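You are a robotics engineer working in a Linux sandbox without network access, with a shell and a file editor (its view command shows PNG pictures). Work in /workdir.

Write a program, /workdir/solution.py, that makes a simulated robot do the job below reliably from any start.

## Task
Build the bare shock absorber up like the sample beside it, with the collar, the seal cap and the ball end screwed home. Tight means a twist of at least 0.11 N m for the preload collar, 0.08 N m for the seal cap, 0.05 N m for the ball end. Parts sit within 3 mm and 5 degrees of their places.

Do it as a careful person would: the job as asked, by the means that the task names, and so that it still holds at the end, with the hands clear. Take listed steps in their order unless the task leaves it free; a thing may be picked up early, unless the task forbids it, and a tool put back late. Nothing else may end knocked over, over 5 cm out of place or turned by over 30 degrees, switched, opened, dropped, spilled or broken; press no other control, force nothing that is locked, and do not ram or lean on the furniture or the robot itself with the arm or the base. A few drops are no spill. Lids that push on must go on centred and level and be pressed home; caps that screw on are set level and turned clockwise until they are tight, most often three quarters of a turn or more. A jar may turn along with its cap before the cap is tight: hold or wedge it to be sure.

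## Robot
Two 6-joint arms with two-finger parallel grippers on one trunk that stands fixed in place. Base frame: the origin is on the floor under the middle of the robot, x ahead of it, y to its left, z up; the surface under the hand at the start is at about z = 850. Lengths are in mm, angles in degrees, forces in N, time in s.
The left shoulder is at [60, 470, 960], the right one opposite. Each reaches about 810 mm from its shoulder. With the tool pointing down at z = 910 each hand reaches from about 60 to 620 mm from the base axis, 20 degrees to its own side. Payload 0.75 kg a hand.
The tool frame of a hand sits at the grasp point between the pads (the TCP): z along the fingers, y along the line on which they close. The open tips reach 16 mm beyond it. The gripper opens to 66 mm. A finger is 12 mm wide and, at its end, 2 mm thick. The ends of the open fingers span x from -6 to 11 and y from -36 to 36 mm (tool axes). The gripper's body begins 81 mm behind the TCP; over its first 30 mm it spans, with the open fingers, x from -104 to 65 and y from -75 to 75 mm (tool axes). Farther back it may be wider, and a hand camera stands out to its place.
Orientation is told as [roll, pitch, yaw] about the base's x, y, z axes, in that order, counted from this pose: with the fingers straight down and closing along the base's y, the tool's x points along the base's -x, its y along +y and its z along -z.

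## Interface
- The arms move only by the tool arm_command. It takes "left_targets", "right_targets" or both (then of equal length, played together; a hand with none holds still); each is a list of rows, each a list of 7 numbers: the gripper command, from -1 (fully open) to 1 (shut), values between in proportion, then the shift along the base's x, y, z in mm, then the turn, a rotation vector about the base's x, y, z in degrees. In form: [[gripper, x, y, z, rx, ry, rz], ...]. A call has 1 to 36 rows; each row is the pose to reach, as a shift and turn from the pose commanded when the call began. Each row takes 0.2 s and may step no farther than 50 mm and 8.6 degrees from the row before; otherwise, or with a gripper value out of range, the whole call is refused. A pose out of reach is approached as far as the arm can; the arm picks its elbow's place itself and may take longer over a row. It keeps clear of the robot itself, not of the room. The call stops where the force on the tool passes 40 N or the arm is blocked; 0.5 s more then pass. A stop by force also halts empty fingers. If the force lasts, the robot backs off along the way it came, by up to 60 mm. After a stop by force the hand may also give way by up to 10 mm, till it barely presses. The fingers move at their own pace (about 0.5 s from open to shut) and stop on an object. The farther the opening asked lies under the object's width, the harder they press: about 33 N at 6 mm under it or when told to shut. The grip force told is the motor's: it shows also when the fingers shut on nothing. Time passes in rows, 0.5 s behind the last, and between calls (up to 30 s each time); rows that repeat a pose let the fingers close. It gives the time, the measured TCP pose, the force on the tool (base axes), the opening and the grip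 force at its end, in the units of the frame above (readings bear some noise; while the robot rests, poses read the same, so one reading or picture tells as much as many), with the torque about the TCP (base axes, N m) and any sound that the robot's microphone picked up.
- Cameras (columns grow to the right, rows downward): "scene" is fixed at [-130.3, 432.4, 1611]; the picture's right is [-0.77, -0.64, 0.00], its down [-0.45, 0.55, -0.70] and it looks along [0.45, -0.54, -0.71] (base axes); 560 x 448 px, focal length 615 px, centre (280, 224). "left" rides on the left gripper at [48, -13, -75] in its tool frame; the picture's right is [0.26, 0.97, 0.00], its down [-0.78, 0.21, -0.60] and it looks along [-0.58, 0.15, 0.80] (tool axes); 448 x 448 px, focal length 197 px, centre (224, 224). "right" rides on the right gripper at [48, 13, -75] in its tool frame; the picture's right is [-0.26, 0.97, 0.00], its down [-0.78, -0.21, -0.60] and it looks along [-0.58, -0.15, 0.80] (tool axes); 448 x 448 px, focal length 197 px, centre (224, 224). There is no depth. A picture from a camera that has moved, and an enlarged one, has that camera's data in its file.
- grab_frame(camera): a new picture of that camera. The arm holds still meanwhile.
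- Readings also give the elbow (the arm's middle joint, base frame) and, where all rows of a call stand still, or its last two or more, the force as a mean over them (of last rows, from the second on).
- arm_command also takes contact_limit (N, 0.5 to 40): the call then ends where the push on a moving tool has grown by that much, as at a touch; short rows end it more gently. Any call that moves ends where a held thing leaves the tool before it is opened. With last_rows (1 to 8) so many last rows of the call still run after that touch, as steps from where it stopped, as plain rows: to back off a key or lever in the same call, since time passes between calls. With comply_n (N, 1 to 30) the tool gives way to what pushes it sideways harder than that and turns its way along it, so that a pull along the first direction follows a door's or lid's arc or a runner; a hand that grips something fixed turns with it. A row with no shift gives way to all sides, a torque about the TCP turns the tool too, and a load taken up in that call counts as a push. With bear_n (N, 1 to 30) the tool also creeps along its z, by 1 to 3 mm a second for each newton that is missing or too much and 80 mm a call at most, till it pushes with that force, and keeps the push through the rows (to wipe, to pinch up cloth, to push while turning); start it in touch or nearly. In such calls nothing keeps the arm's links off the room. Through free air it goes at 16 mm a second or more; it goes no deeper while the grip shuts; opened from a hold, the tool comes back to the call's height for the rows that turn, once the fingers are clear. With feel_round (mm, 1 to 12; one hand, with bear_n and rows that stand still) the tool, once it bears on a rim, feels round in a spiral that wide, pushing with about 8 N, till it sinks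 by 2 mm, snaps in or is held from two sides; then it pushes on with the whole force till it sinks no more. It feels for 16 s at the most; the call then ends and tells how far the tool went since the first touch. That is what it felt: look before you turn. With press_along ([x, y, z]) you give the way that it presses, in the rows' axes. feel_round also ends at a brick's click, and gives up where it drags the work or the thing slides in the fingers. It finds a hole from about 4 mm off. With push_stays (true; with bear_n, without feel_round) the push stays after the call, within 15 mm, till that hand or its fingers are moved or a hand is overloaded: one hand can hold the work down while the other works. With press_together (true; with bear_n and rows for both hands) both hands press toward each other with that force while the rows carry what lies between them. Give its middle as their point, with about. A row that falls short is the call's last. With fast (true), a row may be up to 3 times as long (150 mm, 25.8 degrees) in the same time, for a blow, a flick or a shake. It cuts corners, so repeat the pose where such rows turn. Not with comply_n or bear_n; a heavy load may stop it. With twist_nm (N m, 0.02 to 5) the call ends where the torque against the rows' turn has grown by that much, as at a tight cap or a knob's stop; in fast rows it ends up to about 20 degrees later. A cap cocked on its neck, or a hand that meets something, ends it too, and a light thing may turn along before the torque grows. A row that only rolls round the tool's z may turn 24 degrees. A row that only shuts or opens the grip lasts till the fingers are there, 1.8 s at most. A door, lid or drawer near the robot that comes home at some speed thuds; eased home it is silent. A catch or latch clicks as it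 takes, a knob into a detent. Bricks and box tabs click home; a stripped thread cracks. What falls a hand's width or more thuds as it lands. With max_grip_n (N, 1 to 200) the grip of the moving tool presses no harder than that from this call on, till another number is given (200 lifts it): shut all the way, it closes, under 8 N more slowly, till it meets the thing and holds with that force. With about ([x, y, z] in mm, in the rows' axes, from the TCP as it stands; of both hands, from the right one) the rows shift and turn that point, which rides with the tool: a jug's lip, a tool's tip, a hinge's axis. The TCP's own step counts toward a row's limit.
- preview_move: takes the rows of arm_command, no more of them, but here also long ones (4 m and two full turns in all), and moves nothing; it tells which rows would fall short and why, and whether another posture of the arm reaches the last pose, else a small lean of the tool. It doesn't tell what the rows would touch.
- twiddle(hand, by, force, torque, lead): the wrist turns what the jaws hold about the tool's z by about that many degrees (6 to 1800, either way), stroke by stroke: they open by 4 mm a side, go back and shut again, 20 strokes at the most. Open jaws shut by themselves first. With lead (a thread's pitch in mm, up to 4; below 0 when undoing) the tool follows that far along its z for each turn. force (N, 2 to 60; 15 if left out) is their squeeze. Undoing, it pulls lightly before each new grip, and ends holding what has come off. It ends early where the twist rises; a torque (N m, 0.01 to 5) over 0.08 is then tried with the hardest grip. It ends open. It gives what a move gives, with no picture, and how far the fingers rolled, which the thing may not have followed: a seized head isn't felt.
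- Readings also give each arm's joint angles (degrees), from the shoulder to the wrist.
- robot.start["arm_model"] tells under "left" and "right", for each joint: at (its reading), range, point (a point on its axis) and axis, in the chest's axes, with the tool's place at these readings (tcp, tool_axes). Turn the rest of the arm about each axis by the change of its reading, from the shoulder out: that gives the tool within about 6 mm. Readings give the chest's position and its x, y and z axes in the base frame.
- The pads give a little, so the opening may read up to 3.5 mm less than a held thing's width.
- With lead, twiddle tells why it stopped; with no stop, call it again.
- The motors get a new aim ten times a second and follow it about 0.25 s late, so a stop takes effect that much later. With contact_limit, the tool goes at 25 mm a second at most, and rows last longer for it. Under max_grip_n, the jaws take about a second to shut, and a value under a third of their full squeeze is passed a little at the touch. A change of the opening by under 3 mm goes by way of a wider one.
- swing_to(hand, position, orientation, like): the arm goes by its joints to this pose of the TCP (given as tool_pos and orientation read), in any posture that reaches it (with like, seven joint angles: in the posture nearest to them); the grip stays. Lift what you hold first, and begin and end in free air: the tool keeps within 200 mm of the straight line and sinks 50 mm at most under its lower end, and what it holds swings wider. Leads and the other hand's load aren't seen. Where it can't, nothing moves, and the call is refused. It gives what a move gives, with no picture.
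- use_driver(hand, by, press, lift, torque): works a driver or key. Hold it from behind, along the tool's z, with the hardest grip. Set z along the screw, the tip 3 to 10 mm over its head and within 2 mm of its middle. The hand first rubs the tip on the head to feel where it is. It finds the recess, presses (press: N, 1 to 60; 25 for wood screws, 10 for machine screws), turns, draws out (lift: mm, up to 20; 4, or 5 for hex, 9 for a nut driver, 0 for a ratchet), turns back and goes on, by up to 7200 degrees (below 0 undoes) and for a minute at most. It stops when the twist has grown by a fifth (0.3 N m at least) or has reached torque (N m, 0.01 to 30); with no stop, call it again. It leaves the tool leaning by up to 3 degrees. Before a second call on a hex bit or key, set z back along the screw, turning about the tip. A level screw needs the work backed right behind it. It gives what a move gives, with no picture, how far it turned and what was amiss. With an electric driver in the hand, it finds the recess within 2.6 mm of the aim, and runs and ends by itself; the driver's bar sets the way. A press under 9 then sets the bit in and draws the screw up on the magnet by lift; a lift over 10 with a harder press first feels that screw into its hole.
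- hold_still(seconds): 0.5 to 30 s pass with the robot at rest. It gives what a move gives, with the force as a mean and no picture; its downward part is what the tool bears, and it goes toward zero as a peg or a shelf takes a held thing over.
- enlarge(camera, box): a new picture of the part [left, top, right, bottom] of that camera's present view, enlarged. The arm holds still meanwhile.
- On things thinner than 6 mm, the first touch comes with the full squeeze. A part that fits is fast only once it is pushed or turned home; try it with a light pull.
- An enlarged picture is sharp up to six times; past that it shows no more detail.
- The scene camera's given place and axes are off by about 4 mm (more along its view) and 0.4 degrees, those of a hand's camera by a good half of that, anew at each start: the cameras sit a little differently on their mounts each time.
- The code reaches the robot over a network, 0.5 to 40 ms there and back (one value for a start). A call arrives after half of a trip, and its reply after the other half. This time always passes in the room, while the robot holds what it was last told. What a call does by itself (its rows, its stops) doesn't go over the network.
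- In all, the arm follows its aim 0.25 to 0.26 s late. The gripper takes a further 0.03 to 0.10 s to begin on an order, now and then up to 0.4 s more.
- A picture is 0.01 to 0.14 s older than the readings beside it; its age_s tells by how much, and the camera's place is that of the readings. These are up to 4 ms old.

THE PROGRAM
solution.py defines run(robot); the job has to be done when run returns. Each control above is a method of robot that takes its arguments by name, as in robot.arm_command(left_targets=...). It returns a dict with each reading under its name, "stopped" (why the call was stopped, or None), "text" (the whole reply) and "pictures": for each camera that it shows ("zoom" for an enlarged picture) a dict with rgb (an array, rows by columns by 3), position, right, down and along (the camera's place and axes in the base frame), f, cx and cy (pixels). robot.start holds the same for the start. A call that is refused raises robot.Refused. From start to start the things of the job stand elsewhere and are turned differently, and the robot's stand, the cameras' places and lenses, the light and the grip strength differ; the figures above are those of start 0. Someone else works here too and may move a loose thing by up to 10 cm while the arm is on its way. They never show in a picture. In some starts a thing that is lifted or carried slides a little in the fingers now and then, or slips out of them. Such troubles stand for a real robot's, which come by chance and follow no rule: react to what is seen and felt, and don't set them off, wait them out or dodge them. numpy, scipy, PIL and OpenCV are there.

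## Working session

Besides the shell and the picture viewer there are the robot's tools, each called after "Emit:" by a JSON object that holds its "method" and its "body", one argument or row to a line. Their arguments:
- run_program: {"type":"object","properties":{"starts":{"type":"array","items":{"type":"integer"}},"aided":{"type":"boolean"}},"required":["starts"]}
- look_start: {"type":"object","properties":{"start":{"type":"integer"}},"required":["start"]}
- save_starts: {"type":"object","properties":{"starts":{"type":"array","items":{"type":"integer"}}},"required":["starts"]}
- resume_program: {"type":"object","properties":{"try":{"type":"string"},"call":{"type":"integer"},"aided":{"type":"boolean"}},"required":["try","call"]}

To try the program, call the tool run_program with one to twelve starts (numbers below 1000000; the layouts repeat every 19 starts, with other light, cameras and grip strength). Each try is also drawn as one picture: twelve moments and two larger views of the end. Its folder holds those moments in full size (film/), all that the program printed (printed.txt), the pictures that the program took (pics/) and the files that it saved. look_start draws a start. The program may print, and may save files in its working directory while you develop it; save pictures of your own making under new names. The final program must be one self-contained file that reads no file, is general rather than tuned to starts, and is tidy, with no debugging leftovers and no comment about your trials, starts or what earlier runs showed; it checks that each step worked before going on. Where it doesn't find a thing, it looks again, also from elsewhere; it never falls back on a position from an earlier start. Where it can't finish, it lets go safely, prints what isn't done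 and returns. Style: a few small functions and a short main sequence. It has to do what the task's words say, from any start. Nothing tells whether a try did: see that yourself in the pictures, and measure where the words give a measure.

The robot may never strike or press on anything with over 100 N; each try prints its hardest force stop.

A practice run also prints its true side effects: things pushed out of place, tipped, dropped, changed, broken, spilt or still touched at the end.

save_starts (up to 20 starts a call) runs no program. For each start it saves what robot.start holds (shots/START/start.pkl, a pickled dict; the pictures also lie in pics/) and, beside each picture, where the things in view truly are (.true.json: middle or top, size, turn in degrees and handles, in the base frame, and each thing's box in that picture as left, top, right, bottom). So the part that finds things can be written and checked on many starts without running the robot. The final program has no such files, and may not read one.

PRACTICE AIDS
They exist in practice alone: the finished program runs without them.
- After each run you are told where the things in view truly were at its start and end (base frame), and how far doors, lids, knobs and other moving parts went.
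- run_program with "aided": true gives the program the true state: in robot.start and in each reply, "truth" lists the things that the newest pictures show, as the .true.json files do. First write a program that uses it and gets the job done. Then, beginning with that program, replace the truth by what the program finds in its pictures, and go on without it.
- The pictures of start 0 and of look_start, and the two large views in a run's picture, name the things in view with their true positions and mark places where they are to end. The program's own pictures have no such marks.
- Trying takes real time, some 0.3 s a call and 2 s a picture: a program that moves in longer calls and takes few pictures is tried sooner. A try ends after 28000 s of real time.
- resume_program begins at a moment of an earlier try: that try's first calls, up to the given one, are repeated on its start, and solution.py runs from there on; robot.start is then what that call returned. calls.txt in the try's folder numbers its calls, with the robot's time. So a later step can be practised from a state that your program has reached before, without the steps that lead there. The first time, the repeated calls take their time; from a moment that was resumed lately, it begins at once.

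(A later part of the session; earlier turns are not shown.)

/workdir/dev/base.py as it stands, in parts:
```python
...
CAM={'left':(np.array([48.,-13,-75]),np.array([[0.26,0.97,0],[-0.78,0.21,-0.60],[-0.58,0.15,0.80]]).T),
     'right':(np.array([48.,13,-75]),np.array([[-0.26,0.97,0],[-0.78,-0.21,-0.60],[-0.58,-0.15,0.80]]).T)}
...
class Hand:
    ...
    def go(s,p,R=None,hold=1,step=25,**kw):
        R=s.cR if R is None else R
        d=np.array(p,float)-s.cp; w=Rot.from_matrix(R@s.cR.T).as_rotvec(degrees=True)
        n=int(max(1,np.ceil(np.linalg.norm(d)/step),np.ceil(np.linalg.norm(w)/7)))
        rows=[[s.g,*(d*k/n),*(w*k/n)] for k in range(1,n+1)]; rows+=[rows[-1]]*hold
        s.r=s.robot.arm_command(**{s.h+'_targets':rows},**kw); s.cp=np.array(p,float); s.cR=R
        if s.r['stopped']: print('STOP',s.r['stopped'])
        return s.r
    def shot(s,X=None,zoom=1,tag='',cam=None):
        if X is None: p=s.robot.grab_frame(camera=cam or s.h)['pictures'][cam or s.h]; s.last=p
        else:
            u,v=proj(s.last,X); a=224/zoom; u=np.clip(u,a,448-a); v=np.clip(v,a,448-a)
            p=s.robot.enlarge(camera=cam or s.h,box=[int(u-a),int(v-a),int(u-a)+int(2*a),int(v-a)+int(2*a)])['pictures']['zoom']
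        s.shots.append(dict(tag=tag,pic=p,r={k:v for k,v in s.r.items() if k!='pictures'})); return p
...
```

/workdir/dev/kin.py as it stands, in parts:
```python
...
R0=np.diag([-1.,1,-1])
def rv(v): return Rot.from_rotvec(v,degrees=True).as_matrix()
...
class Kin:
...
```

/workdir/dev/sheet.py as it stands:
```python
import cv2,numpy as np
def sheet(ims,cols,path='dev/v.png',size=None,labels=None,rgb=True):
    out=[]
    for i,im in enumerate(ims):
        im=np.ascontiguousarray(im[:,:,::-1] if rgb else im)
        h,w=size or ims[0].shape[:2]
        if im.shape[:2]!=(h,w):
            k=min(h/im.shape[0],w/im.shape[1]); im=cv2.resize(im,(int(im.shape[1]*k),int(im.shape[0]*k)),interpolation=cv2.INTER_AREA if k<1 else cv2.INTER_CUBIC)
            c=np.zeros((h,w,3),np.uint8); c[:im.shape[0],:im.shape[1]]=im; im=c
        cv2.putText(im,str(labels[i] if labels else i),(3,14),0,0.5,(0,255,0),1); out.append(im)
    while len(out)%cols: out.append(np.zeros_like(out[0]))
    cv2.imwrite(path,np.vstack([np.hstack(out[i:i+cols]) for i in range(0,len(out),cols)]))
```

View /workdir/dev/v.png

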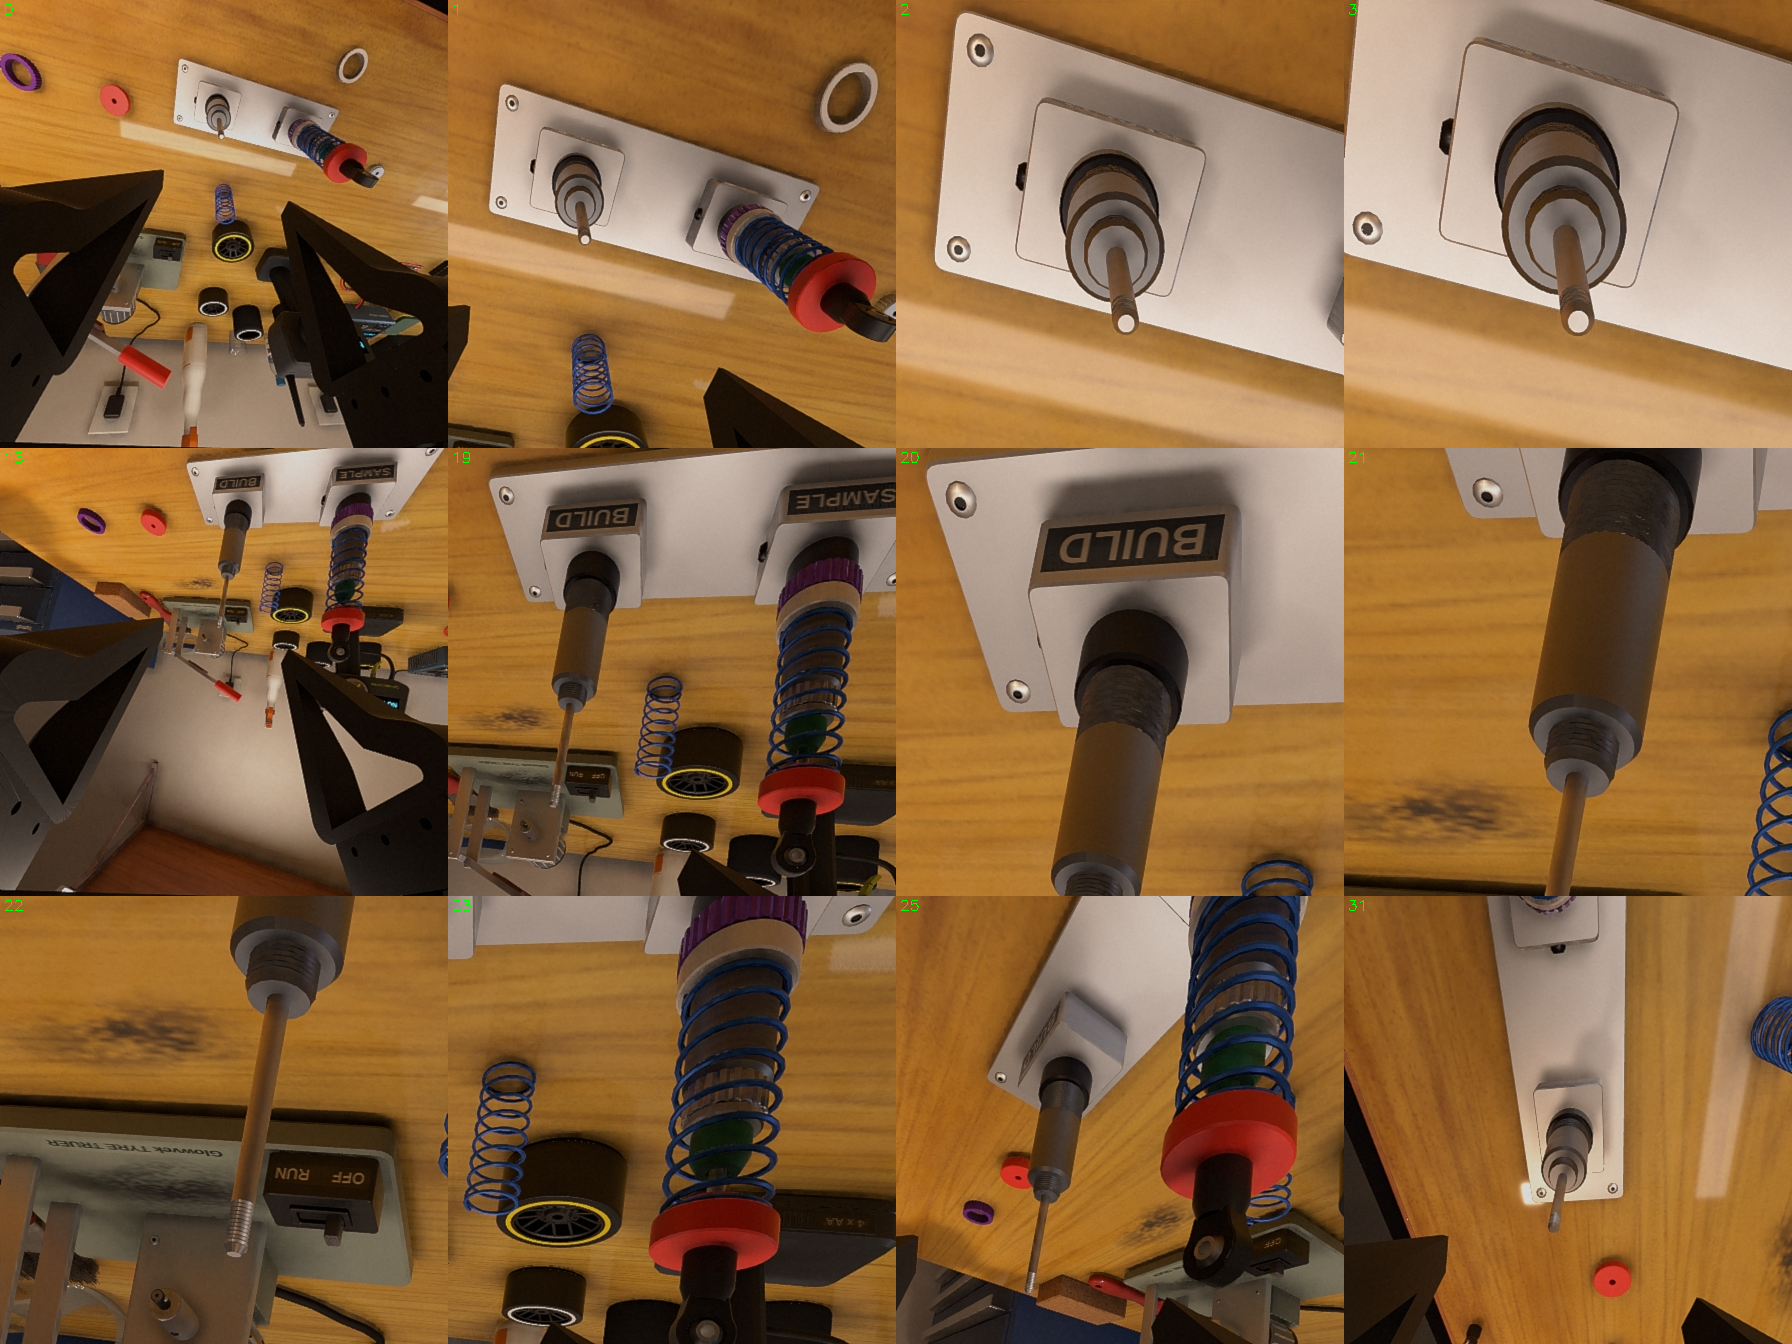

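View /workdir/dev/v2.png

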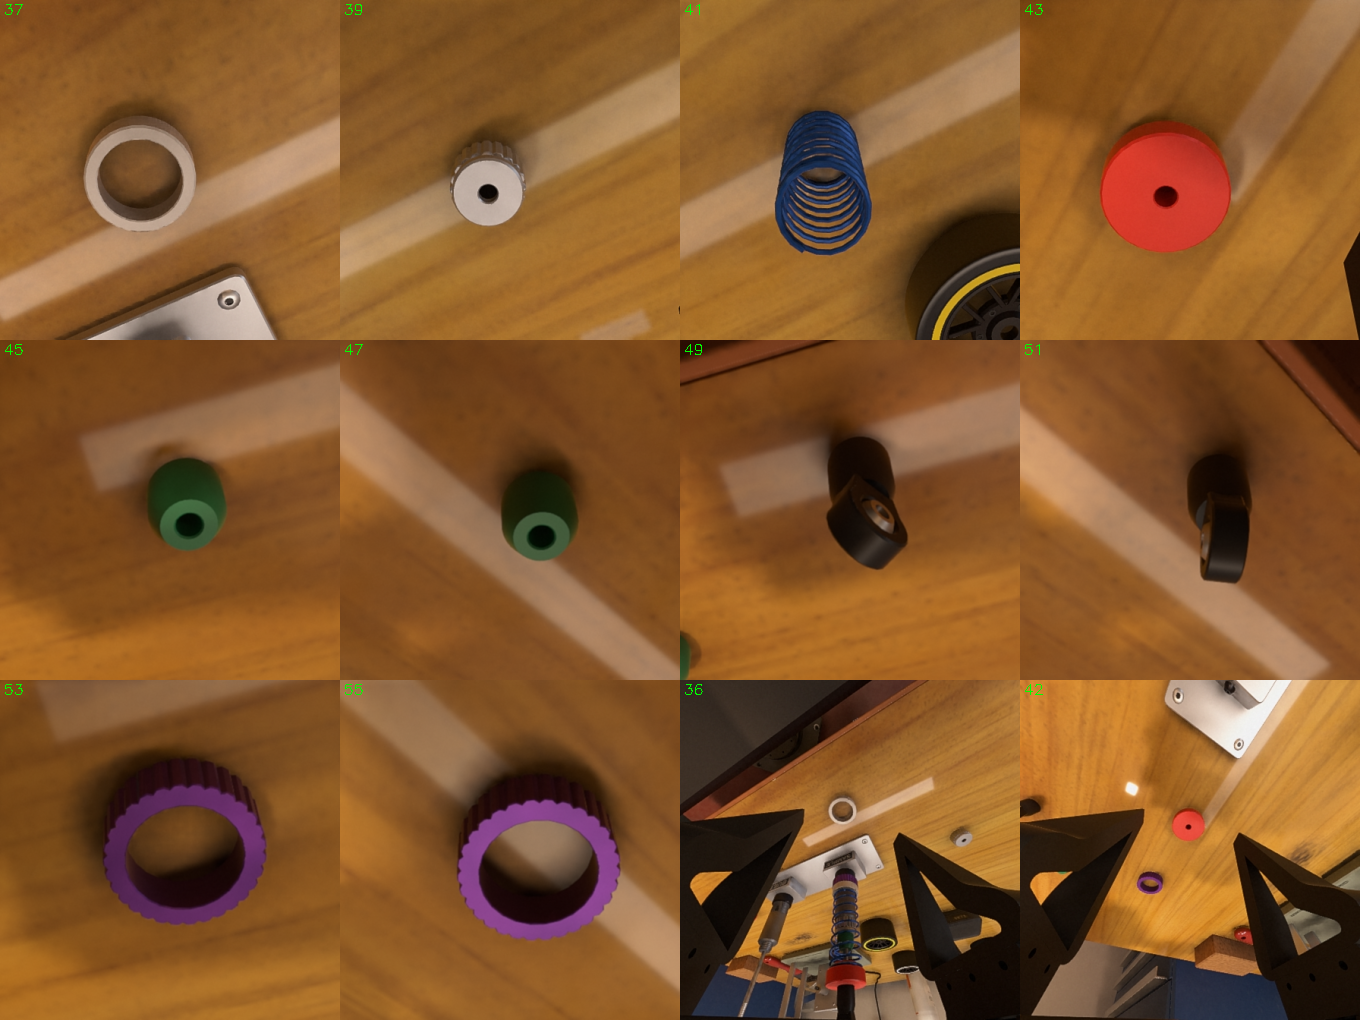

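```bash
cd /workdir; cat > dev/m1.py <<'E'
import json,numpy as np
np.set_printoptions(precision=1,suppress=True)
def cam(f):
    p=json.load(open(f)); return {k:np.array(v) for k,v in p.items()}
def ray(p,u,v): return p['along']+p['right']*(u-p['cx'])/p['f']+p['down']*(v-p['cy'])/p['f']
def hit(p,u,v,z): d=ray(p,u,v); return p['position']+d*(z-p['position'][2])/d[2]
p=cam('runs/003_start17/pics/001_zoom.json')
for n,(u,v,z) in dict(s1=(267,356,855),s2=(719,531,855),s3=(633,608,855),cap=(535,205,861.5),bump=(437,619,861),c1=(243,360,853),c2=(746,531,853),b1=(511,474,868),b2=(672,486,868),b3=(607,535,868),a1=(310,337,868),a2=(463,347,868),a3=(397,397,868)).items(): print(n,hit(p,u/1.4,v/1.4,z))
p=cam('runs/003_start17/pics/003_zoom.json')
def height(p,u,v,xy):
    d=ray(p,u,v); t=(xy-p['position'][:2])@d[:2]/(d[:2]@d[:2]); X=p['position']+t*d; return X[2]-850, X[:2]-xy, t/p['f']/1.4
b=(hit(p,228/1.4,(1118-627)/1.4,868)+hit(p,480/1.4,(1141-627)/1.4,868))/2; print(b)
for n,(u,v) in dict(tip=(381,751),thr=(379,786),necktop=(370,916),bodytop=(368,940),thrtop=(360,1052),captop=(357,1092),capbot=(355,1128)).items(): print(n,height(p,u/1.4,(v-627)/1.4,b[:2]))
p=cam('runs/003_start17/pics/002_zoom.json')
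b2=b[:2]+[0,90]
b2=(hit(p,(1049-784)/1.4,(485)/1.4,868)+hit(p,(1286-784)/1.4,502/1.4,868))[:2]/2; print(b2)
for n,(u,v) in dict(top=(1167,48),eye=(1167,82),cuptop=(1167,163),cupbot=(1167,188),spacer_top=(1167,412),collartop=(1167,435),collarbot=(1167,462)).items(): print(n,height(p,(u-784)/1.4,v/1.4,b2))
E
python3 dev/m1.py
```

```text
s1 [356.2 118.6 855. ]
s2 [403.2 -53.2 855. ]
s3 [356.9 -53.1 855. ]
cap [480.1  96.7 861.5]
bump [304.8 -12.1 861. ]
c1 [350. 125. 853.]
c2 [411.1 -58.9 853. ]
b1 [364.8   8.3 868. ]
b2 [398.5 -35.3 868. ]
b3 [366.3 -33.2 868. ]
a1 [364.8 104.8 868. ]
a2 [399.   61.3 868. ]
a3 [364.5  61.6 868. ]
[381.7 -13.4 868. ]
tip (np.float64(131.6491571365218), array([-0.2,  0.3]), np.float64(0.20294681757693608))
thr (np.float64(121.90433565826447), array([-0.2,  0.2]), np.float64(0.2044251580530688))
necktop (np.float64(84.39332337079463), array([-0.,  0.]), np.float64(0.21012255923570353))
bodytop (np.float64(77.22990310511261), array([-0. ,  0.1]), np.float64(0.21121206376011917))
thrtop (np.float64(42.83020831132285), array([ 0. , -0.1]), np.float64(0.21643802563061457))
captop (np.float64(30.12440139008686), array([ 0.1, -0.1]), np.float64(0.21836892399048058))
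capbot (np.float64(18.513901114421515), array([ 0.2, -0.2]), np.float64(0.22013015286310172))
[382.8  83.9]
top (np.float64(151.2178699445028), array([-0.4,  0.4]), np.float64(0.21193448876965656))
eye (np.float64(141.87493014950144), array([-0.4,  0.4]), np.float64(0.2133546447832404))
cuptop (np.float64(119.10410063363042), array([-0.3,  0.3]), np.float64(0.21681587914763958))
cupbot (np.float64(111.92611496411052), array([-0.3,  0.3]), np.float64(0.21790695366847088))
spacer_top (np.float64(44.23571831113247), array([-0.1,  0.1]), np.float64(0.22819606973176268))
collartop (np.float64(36.92173513407977), array([-0.1,  0.1]), np.float64(0.22930781206414097))
collarbot (np.float64(28.24430042741858), array([-0.1,  0.1]), np.float64(0.23062680164559754))
```

```bash
cd /workdir; cat > dev/geo.py <<'E'
import numpy as np, cv2
from scipy.spatial.transform import Rotation as Rot
def line(a,b,n):
    a=np.array(a,float);b=np.array(b,float); t=np.linspace(.06,.94,n)[:,None]
    return a+(b-a)*t, np.tile((b-a)/np.linalg.norm(b-a),(n,1))
def circle(c,r,n):
    a=np.arange(n)*2*np.pi/n
    return np.array(c)+r*np.c_[np.cos(a),np.sin(a),0*a], np.c_[-np.sin(a),np.cos(a),0*a]
def sides(xy,z0,r0,z1,r1,eye,n):
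    d=eye[:2]-xy; D=np.linalg.norm(d); re=r0+(r1-r0)*(eye[2]-z0)/(z1-z0)
    b=np.arccos(np.clip(re/D,-1,1)); a0=np.arctan2(d[1],d[0]); X=[];T=[]
    for a in (a0+b,a0-b):
        u=np.array([np.cos(a),np.sin(a)]); x,t=line([*(xy+u*r0),z0],[*(xy+u*r1),z1],n); X.append(x);T.append(t)
    return np.vstack(X),np.vstack(T)
def project(pic,Xc): return Xc[...,:2]/Xc[...,2:]*pic['f']+[pic['cx'],pic['cy']]
def find_edges(img,uv,n,w,sig=None):
    s=np.arange(-w-1,w+1.01,.5); t=np.c_[-n[:,1],n[:,0]]; prof=0
    for k in (-1.5,0,1.5):
        P=(uv[:,None]+s[None,:,None]*n[:,None]+k*t[:,None]-.5).astype(np.float32)
        prof=prof+cv2.remap(img,P[...,0],P[...,1],cv2.INTER_CUBIC,borderMode=cv2.BORDER_REPLICATE)/3
    g=np.linalg.norm(prof[:,2:]-prof[:,:-2],axis=2); s=s[1:-1]
    peak=(g[:,1:-1]>=g[:,2:])&(g[:,1:-1]>=g[:,:-2])
    sc=g[:,1:-1]*peak*np.exp(-.5*(s[1:-1]/(sig or w*.7))**2); i=sc.argmax(1)+1; r=np.arange(len(uv))
    a,b,c=g[r,i-1],g[r,i],g[r,i+1]
    return s[i]+.25*(a-c)/np.minimum(a-2*b+c,-1e-6), np.where(sc.max(1)>0,b,0)
E
cat > dev/fitstand.py <<'E'
import sys; sys.path.insert(0,'dev')
from geo import *; from sheet import *; import pickle
np.set_printoptions(precision=2,suppress=True,linewidth=160)
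S=pickle.load(open('runs/005_start2/shots.pkl','rb'))
P=dict(px=30.,py0=-45.,py1=141.,ph=3.,sx=23.,sy0=-38.,sy1=134.,sr=3.5,hr=1.3,hz=5.,bx=17.5,by=22.,bh=18.,capr=11.,capz=29.,br=9.,thz=42.,bz=75.,btr=8.,btz=76.5,nr=5.5,nz=83.,shr=1.75,tz=130.,tr=1.15,tcz=129.,cupr=13.5,cupz=118.,cupz0=111.,lz0=6.,lz1=15.5,ly=18.)
FIX={'ph'}
def model(p,eye):
    class q: pass
    for k,v in p.items(): setattr(q,k,v)
    E={}; O=np.zeros(2); Sm=np.array([0,96.])
    for s in (1,-1):
        E['pl%d'%s]=line([s*q.px,q.py0+3,q.ph],[s*q.px,q.py1-3,q.ph],50)
        for y in (q.sy0,q.sy1):
            E['sc%d%d'%(s,y>0)]=circle([s*q.sx,y,q.ph],q.sr,16); E['sh%d%d'%(s,y>0)]=circle([s*q.sx,y,q.hz],q.hr,8)
        for y in (0,96):
            E['bx%d%d'%(s,y)]=line([s*q.bx,y-q.by+2,q.bh],[s*q.bx,y+q.by-2,q.bh],14); E['by%d%d'%(s,y)]=line([-q.bx+2,y+s*q.by,q.bh],[q.bx-2,y+s*q.by,q.bh],12)
    for y in (q.py0,q.py1): E['pe%d'%(y>0)]=line([-q.px+3,y,q.ph],[q.px-3,y,q.ph],20)
    E['capb']=circle([0,0,q.bh],q.capr,40); E['caps']=sides(O,q.bh,q.capr,q.capz,q.capr,eye,5)
    E['body']=sides(O,q.thz,q.br,q.bz,q.br,eye,14); E['bodyc']=circle([0,0,q.bz],q.br,36); E['bodyt']=circle([0,0,q.btz],q.btr,36); E['th']=circle([0,0,q.thz],q.br,30)
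    E['neck']=circle([0,0,q.nz],q.nr,24); E['shaft']=sides(O,q.nz,q.shr,q.tz-10,q.shr,eye,14); E['tip']=circle([0,0,q.tz],q.tr,14)
    E['cup']=circle([0,96,q.cupz],q.cupr,40);E['cupb']=circle([0,96,q.cupz0],q.cupr,40); E['scap']=circle([0,96,q.bh],q.capr,40)
    names=sum([[k]*len(v[0]) for k,v in E.items()],[])
    return np.vstack([v[0] for v in E.values()]),np.vstack([v[1] for v in E.values()]),np.array(names)
def visible(p,X,eye):
    d=eye-X; d/=np.linalg.norm(d,axis=1)[:,None]; Y=X[:,None]+d[:,None]*np.r_[1:30:1.,30:200:2.][None,:,None]; z=Y[...,2]; e=.15
    r=np.hypot(Y[...,0],Y[...,1]); r2=np.hypot(Y[...,0],Y[...,1]-96)
    R=np.select([z<p['capz'],z<p['bz'],z<p['btz'],z<p['nz'],z<p['tz']],[p['capr'],p['br'],p['btr'],p['nr'],p['shr']],0)
    R2=np.select([z<p['capz'],z<p['cupz'],z<151],[p['capr'],p['cupr'],7],0)
    blk=(z<p['bh'])&(abs(Y[...,0])<p['bx']-e)&((abs(Y[...,1])<p['by']-e)|(abs(Y[...,1]-96)<p['by']-e))
    return ~((r<R-e)|(r2<R2-e)|blk).any(1)
groups=[S[i*6:i*6+6] for i in range(6)]
for s in S: s['img']=cv2.GaussianBlur(s['pic']['rgb'].astype(np.float32),(0,0),.8)
# start poses by PnP on hand-picked points
poses=[]
def nominal(g,B):
    p=g[0]['pic']; R=Rot.from_matrix(np.array([p['right'],p['down'],p['along']])).as_matrix(); return R,R@(B-p['position'])
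def pnp(i,pts,px):
    p=S[i]['pic']; R,t=nominal(groups[i//6],np.array([323,127,850.]))
    ok,r,t=cv2.solvePnP(np.array(pts,float),np.array(px,float),np.array([[p['f'],0,p['cx']],[0,p['f'],p['cy']],[0,0,1]]),None,cv2.Rodrigues(R)[0],t.reshape(3,1).copy(),True)
    return cv2.Rodrigues(r)[0],t.ravel()
R,t=pnp(1,[[-23,-38,5],[23,-38,5],[-23,134,5],[0,0,130]],[[64,103],[53,202],[358,196],[137,240]])
R_n,t_n=nominal(groups[0],np.zeros(3)); dR=R_n.T@R; print('err rot',Rot.from_matrix(dR).as_rotvec(degrees=True))
B=R_n.T@(t-t_n); print(B)
poses=[(R,t)]
for g in groups[1:]:
    Rn,tn=nominal(g,np.zeros(3)); poses.append((Rn@dR,tn+Rn@B))
poses[3]=pnp(19,[[-23,-38,5],[23,-38,5],[23,134,5],[0,0,130]],[[58,48],[86,143],[442,131],[106,356]])
def gather(g,R,t,w):
    eye=-R.T@t; X,T,nm=model(P,eye); vis=visible(P,X,eye); out=[]
    for s in g[1:]:
        pic=s['pic']; uv=project(pic,X@R.T+t); d=project(pic,(X+.1*T)@R.T+t)-uv; d/=np.linalg.norm(d,axis=1)[:,None]; n=np.c_[-d[:,1],d[:,0]]
        ok=np.where(vis&(uv>4).all(1)&(uv<444).all(1))[0]
        if len(ok)==0: continue
        ww=max(2,w*pic['f']/394); o,gm=find_edges(s['img'],uv[ok],n[ok],ww); k=gm>4
        out.append((pic,ok[k],uv[ok][k]+o[k,None]*n[ok][k],n[ok][k],ww))
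    return eye,out,nm
def resid(p,R,t,eye,obs):
    Xc=model(p,eye)[0]@R.T+t
    return np.concatenate([((project(pic,Xc[i])-uv)*n).sum(1) for pic,i,uv,n,ww in obs])
def bump(R,t,x): return Rot.from_rotvec(x[:3]/100).as_matrix()@R,t+x[3:]
# coarse search for the views without a hand-picked start
def score(g,R,t):
    s=g[1]; eye=-R.T@t
    if 'G' not in s:
        gx=cv2.Sobel(s['img'],-1,1,0);gy=cv2.Sobel(s['img'],-1,0,1); s['G']=(gx,gy); s['X']=model(P,eye); s['v']=visible(P,s['X'][0],eye)
    X,T,_=s['X']; X=X[s['v']];T=T[s['v']]; uv=project(s['pic'],X@R.T+t); d=project(s['pic'],(X+.1*T)@R.T+t)-uv; d/=np.linalg.norm(d,axis=1)[:,None]
    best=(0,0,0)
    for du in range(-40,41,2):
        for dv in range(-40,41,2):
            q=np.clip((uv+[du,dv]).astype(int),0,447); e=np.linalg.norm(s['G'][0][q[:,1],q[:,0]]*-d[:,1:]+s['G'][1][q[:,1],q[:,0]]*d[:,:1],axis=1); best=max(best,(np.minimum(e,100).sum(),du,dv))
    return best
for k in (1,2,4,5):
    R,t=poses[k]; _,du,dv=score(groups[k],R,t); c=R@[0,40,20]+t; poses[k]=(R,t+np.array([du,dv,0])*c[2]/394); print(k,du,dv)
keys=[k for k in P if k not in FIX]
for it,w in enumerate([8,6,5,4,3,3,2.5,2.5,2,2,2,1.5,1.5,1.5,1.2,1.2,1.2,1.2]):
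    Js=[];rs=[];info=[]
    for k,g in enumerate(groups):
        R,t=poses[k]; eye,obs,nm=gather(g,R,t,w); r=resid(P,R,t,eye,obs); Jm=np.zeros((len(r),36+len(keys)))
        for j in range(6): Jm[:,6*k+j]=(resid(P,*bump(R,t,np.eye(6)[j]*.01),eye,obs)-r)/.01
        if it>4:
            for j,key in enumerate(keys): Jm[:,36+j]=(resid({**P,key:P[key]+.01},R,t,eye,obs)-r)/.01
        Js.append(Jm);rs.append(r); info.append(np.concatenate([nm[o[1]] for o in obs]))
    Jm=np.vstack(Js);r=np.concatenate(rs); x=np.zeros(Jm.shape[1])
    for _ in range(8):
        W=1/(1+((r+Jm@x)/(w*.4))**2); x=-np.linalg.solve(Jm.T@(Jm*W[:,None])+np.eye(len(x))*.5,Jm.T@(W*r))
    poses=[bump(*poses[k],x[6*k:6*k+6]) for k in range(6)]
    for j,key in enumerate(keys): P[key]+=x[36+j]
print([round(float(np.median(abs(r))),2) for r in rs]); print({k:round(float(v),2) for k,v in P.items()})
nm=np.concatenate(info); print({str(n):(int((nm==n).sum()),round(float(np.median(abs(r[nm==n]))),2)) for n in np.unique(nm)})
for k,g in enumerate(groups):
    R,t=poses[k]; Rn,tn=nominal(g,np.zeros(3)); print(np.array(g[0]['r']['left_joint angles']),'rot err',Rot.from_matrix(R.T@Rn).as_rotvec(degrees=True),'cam read-true',g[0]['pic']['position']+R.T@t)
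ims=[]
for i in [1,2,10,19,20,21,22,25]:
    R,t=poses[i//6]; eye=-R.T@t; X,T,_=model(P,eye); im=S[i]['pic']['rgb'].copy()
    for u,v in project(S[i]['pic'],X[visible(P,X,eye)]@R.T+t):
        if 0<u<448 and 0<v<448: im[int(v),int(u)]=(0,255,0); cv2.circle(im,(int(u),int(v)),1,(0,255,0),-1)
    ims.append(im)
sheet(ims,4); pickle.dump((P,poses),open('dev/stand.pkl','wb'))
E
time python3 dev/fitstand.py
```

```text
err rot [-2.85  2.21  0.03]
[318.2  120.93 849.57]
1 -4 2
2 -4 8
4 8 38
5 -4 12
[0.14, 0.13, 0.14, 0.19, 0.23, 0.12]
{'px': 29.89, 'py0': -45.02, 'py1': 141.06, 'ph': 3.0, 'sx': 23.26, 'sy0': -38.44, 'sy1': 134.48, 'sr': 3.42, 'hr': 1.21, 'hz': 4.14, 'bx': 17.69, 'by': 21.73, 'bh': 20.07, 'capr': 12.47, 'capz': 29.0, 'br': 9.1, 'thz': 42.93, 'bz': 78.78, 'btr': 9.11, 'btz': 78.79, 'nr': 5.63, 'nz': 85.83, 'shr': 2.03, 'tz': 133.38, 'tr': 1.23, 'tcz': 129.0, 'cupr': 14.12, 'cupz': 123.12, 'cupz0': 115.91, 'lz0': 6.0, 'lz1': 15.5, 'ly': 18.0}
{'body': (365, 1.02), 'bodyc': (728, 0.09), 'bodyt': (728, 0.08), 'bx-10': (291, 0.11), 'bx-196': (86, 0.14), 'bx10': (230, 0.18), 'bx196': (54, 0.31), 'by-10': (185, 0.23), 'by-196': (127, 0.1), 'by10': (273, 0.1), 'by196': (26, 0.31), 'capb': (417, 0.37), 'caps': (228, 0.24), 'cup': (267, 0.18), 'cupb': (199, 0.24), 'neck': (482, 0.16), 'pe0': (351, 0.08), 'pe1': (27, 0.1), 'pl-1': (535, 0.2), 'pl1': (699, 0.1), 'sc-10': (267, 0.19), 'sc-11': (32, 0.49), 'sc10': (270, 0.15), 'sc11': (54, 0.27), 'scap': (100, 0.39), 'sh-10': (128, 0.22), 'sh-11': (16, 0.25), 'sh10': (128, 0.2), 'sh11': (24, 0.13), 'shaft': (568, 0.11), 'th': (196, 1.24), 'tip': (206, 0.11)}
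[49.9 16.7  0.  72.5  0.1 91.8 49.5] rot err [ 2.57 -1.65 -0.03] cam read-true [326.16 132.89 850.27]
[51.  19.5  0.  68.2  0.9 93.7  1.8] rot err [ 2.57 -1.83  0.04] cam read-true [326.35 129.86 848.1 ]
[51.5 -3.3  0.  99.8  0.4 64.1  1.9] rot err [ 2.37 -1.6  -0.38] cam read-true [326.29 127.59 850.12]
[ 76.7 -14.2   0.  123.9 -48.   52.   80.5] rot err [ 0.87 -2.2  -0.92] cam read-true [325.71 131.09 850.13]
[ 34.8 -19.7   0.  128.8  41.5  39.9 -60.9] rot err [ 2.53 -0.57 -1.36] cam read-true [327.9  125.73 853.7 ]
[ 47.1  12.9   0.   77.5   9.9  87.  -62.7] rot err [ 2.62 -1.67 -0.15] cam read-true [323.17 126.14 847.26]
real	0m8.462s
user	0m10.223s
sys	0m0.465s
```

View /workdir/dev/v.png

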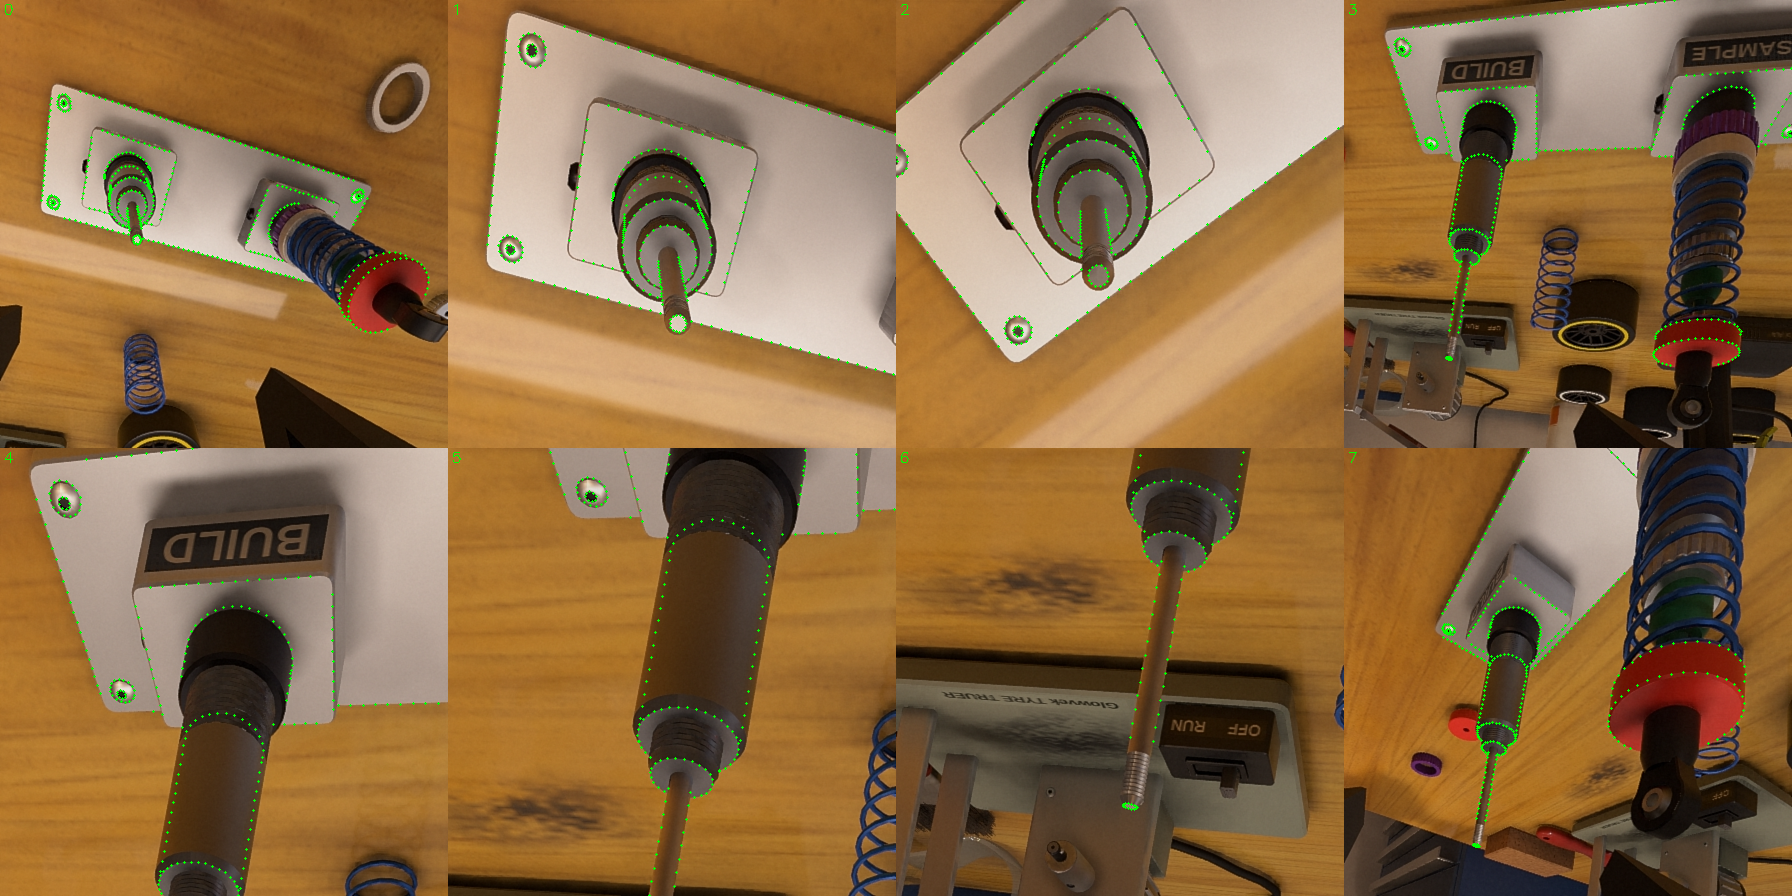

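```bash
cd /workdir; python3 - <<'E'
s=open('dev/fitstand.py').read()
a=s.index('P=dict('); b=s.index('\n',a)
s=s[:a]+"P=dict(px=30.,py0=-45.,py1=141.,ph=3.,sx=23.25,sy0=-38.45,sy1=134.45,sr=3.4,hr=1.2,hz=4.2,bx=17.7,by=21.7,bh=20.,capr=12.4,capz=30.,br=10.4,thz=44.,bz=77.,btr=9.1,btz=78.8,nr=5.6,nz=85.8,shr=2.,tz=133.4,tr=1.2,cupr=14.1,cupz=123.1,cupz0=115.9,colr=14.3,colz0=31.,colz1=40.,spr=13.9,spz=47.5,nsr=6.1,ber=5.6,lx=18.,lz0=6.5,lz1=17.,ly=18.)"+s[b:]
s=s.replace("    names=sum(","""    E['col0']=circle([0,96,q.colz0],q.colr,40);E['col1']=circle([0,96,q.colz1],q.spr,40);E['spz']=circle([0,96,q.spz],q.spr,40);E['ns']=sides(O,q.btz+1,q.nsr,q.nz-1,q.nsr,eye,5);E['be']=sides(Sm,q.cupz,q.ber,q.cupz+10,q.ber,eye,8);E['capt']=circle([0,0,q.capz],q.capr,40)
    for z in (q.lz0,q.lz1): E['lab%d'%(z>10)]=line([-q.lx,-q.ly,z],[-q.lx,q.ly,z],14)
    for s in (1,-1): E['labs%d'%s]=line([-q.lx,s*q.ly,q.lz0],[-q.lx,s*q.ly,q.lz1],6)
    names=sum(""").replace("[z<p['capz'],z<p['cupz'],z<151],[p['capr'],p['cupr'],7]","[z<p['capz'],z<p['spz'],z<p['cupz0'],z<p['cupz'],z<151],[p['capr'],p['spr'],12,p['cupr'],p['ber']]").replace("FIX={'ph'}","FIX={'ph','lx'}").replace("[1,2,10,19,20,21,22,25]","[19,20,21,23]").replace("sheet(ims,4)","sheet(ims,2,size=(640,640))")
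open('dev/fitstand.py','w').write(s)
E
python3 dev/fitstand.py | sed -n '7,9p'
```

```text
[0.16, 0.17, 0.15, 0.17, 0.2, 0.13]
{'px': 29.88, 'py0': -45.0, 'py1': 141.01, 'ph': 3.0, 'sx': 23.25, 'sy0': -38.43, 'sy1': 134.44, 'sr': 3.42, 'hr': 1.2, 'hz': 4.13, 'bx': 17.68, 'by': 21.73, 'bh': 20.04, 'capr': 12.52, 'capz': 31.28, 'br': 10.28, 'thz': 46.21, 'bz': 77.14, 'btr': 9.11, 'btz': 78.72, 'nr': 5.63, 'nz': 85.77, 'shr': 2.03, 'tz': 133.31, 'tr': 1.23, 'cupr': 14.12, 'cupz': 123.02, 'cupz0': 115.81, 'colr': 14.58, 'colz0': 32.58, 'colz1': 41.92, 'spr': 14.15, 'spz': 49.09, 'nsr': 6.4, 'ber': 6.03, 'lx': 18.0, 'lz0': 5.48, 'lz1': 16.51, 'ly': 19.32}
{'be': (149, 0.14), 'body': (674, 0.2), 'bodyc': (746, 0.13), 'bodyt': (728, 0.09), 'bx-10': (281, 0.1), 'bx-196': (87, 0.14), 'bx10': (219, 0.14), 'bx196': (54, 0.28), 'by-10': (179, 0.23), 'by-196': (127, 0.15), 'by10': (273, 0.11), 'by196': (34, 0.37), 'capb': (409, 0.45), 'caps': (229, 0.13), 'capt': (563, 0.13), 'col0': (184, 0.29), 'col1': (182, 0.1), 'cup': (276, 0.17), 'cupb': (199, 0.25), 'lab0': (209, 1.08), 'lab1': (281, 0.89), 'labs-1': (88, 0.86), 'labs1': (82, 1.21), 'neck': (482, 0.15), 'ns': (229, 0.15), 'pe0': (348, 0.09), 'pe1': (31, 0.09), 'pl-1': (535, 0.24), 'pl1': (702, 0.09), 'sc-10': (267, 0.21), 'sc-11': (32, 0.5), 'sc10': (250, 0.16), 'sc11': (54, 0.28), 'scap': (113, 0.45), 'sh-10': (128, 0.22), 'sh-11': (16, 0.24), 'sh10': (128, 0.2), 'sh11': (24, 0.13), 'shaft': (566, 0.11), 'spz': (231, 0.23), 'th': (351, 0.18), 'tip': (206, 0.1)}
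```

View /workdir/dev/v.png

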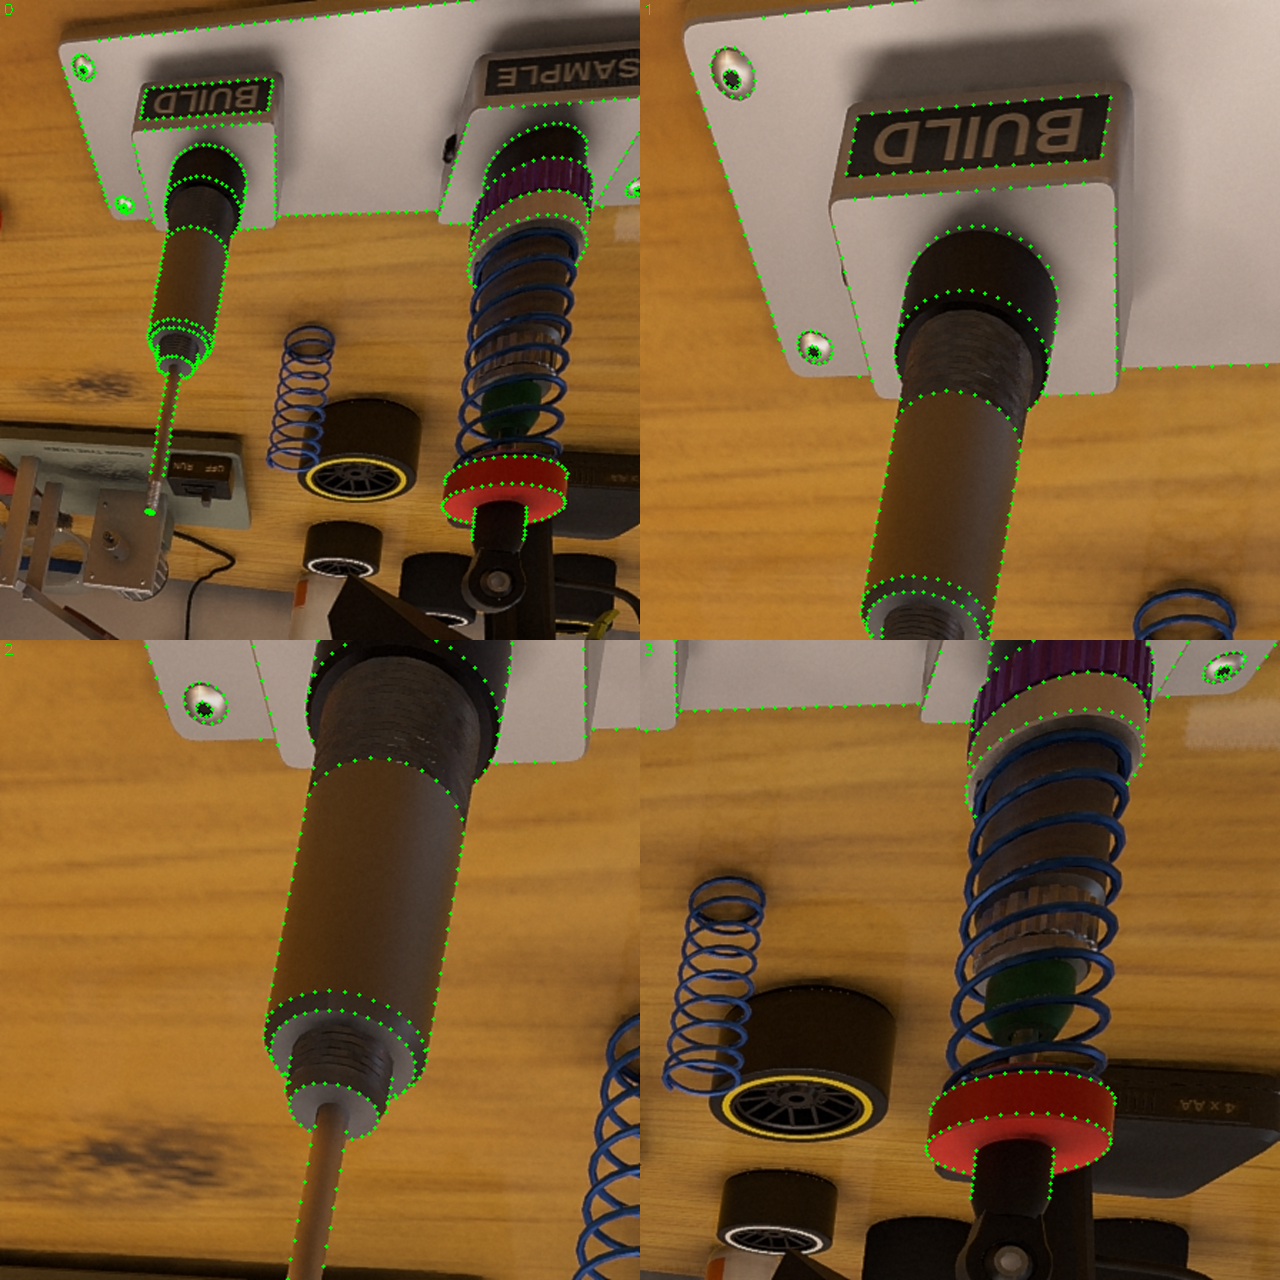

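```bash
cd /workdir
cat dev/kin.py dev/base.py > solution.py; cat >> solution.py <<'E'
def run(robot):
    T={t['name']:t for t in robot.start['truth']}
    B={318:(336,38),301:(376,-19)}[int(T['bump stop']['centre'][0])]; B=np.array([*B,850.])
    L=Hand(robot,'left'); Rr=Hand(robot,'right'); rng=np.random.default_rng(int(B[0]))
    Rr.go([300,-400,1130],R0)
    for H,sg in ((L,1),(Rr,-1)):
        K=Kin(robot.start['arm_model'][H.h]); n=0
        H.go([300,sg*300,1050],R0)
        for g in (-1,-0.3,0.4):
            H.g=g; H.go(H.cp,hold=4); H.shot(tag='fing'); H.shot(H.p+H.R[:,2]*12,2.4,'fingz')
        H.g=-1
        while n<22:
            p=np.array([rng.uniform(200,430),sg*rng.uniform(-50,380),rng.uniform(900,1120)])
            if np.hypot(*(p[:2]-B[:2]-[0,47]))<170: p[2]=max(p[2],1040)
            p[2]=max(p[2],950)
            R=rv([0,0,rng.uniform(-100,100)])@rv(rng.uniform(-1,1,3)*[12,15,0])@R0
            w=p-R[:,2]*200
            if np.linalg.norm(w-[60,sg*470,960])>590: continue
            c,C=CAM[H.h]; X=(B+[[0,-45,0],[0,140,0],[0,0,130],[0,95,150]]-p-R@c)@R@C; uv=X[:,:2]/X[:,2:]*197+224
            if (X[:,2]<10).any() or uv.min()<5 or uv[:,0].max()>440 or uv[:,1].max()>(190 if np.abs(uv[:,0]-224).max()>55 else 330): continue
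            n+=1
            H.go([*H.cp[:2],1060]); H.go([*p[:2],1060],R); H.go(p,R,hold=2)
            z=float(np.clip(448/(np.ptp(uv,axis=0).max()+40),1.2,6))
            def snap(tag):
                if not hasattr(H,'last'): H.shot()
                H.last=dict(position=H.p+H.R@c,right=(H.R@C)[:,0],down=(H.R@C)[:,1],along=(H.R@C)[:,2],f=197,cx=224,cy=224)
                u=(uv.min(0)+uv.max(0))/2; d=H.R@C@[(u[0]-224)/197,(u[1]-224)/197,1]; H.shot(H.last['position']+d*100,z,tag)
            snap('kin')
            if n%4==0:
                d=rng.normal(size=3)*12; w=rng.normal(size=3)*5
                for k in (1,-1): H.go(p+k*d,rv(k*w)@R); H.go(p,R,hold=2); snap('back')
        H.go([*H.cp[:2],1100]); H.go([300,sg*400,1130],R0)
    pickle.dump((robot.start['arm_model'],B,L.shots,Rr.shots),open('shots.pkl','wb'))
E
```

```text
(no output)
```

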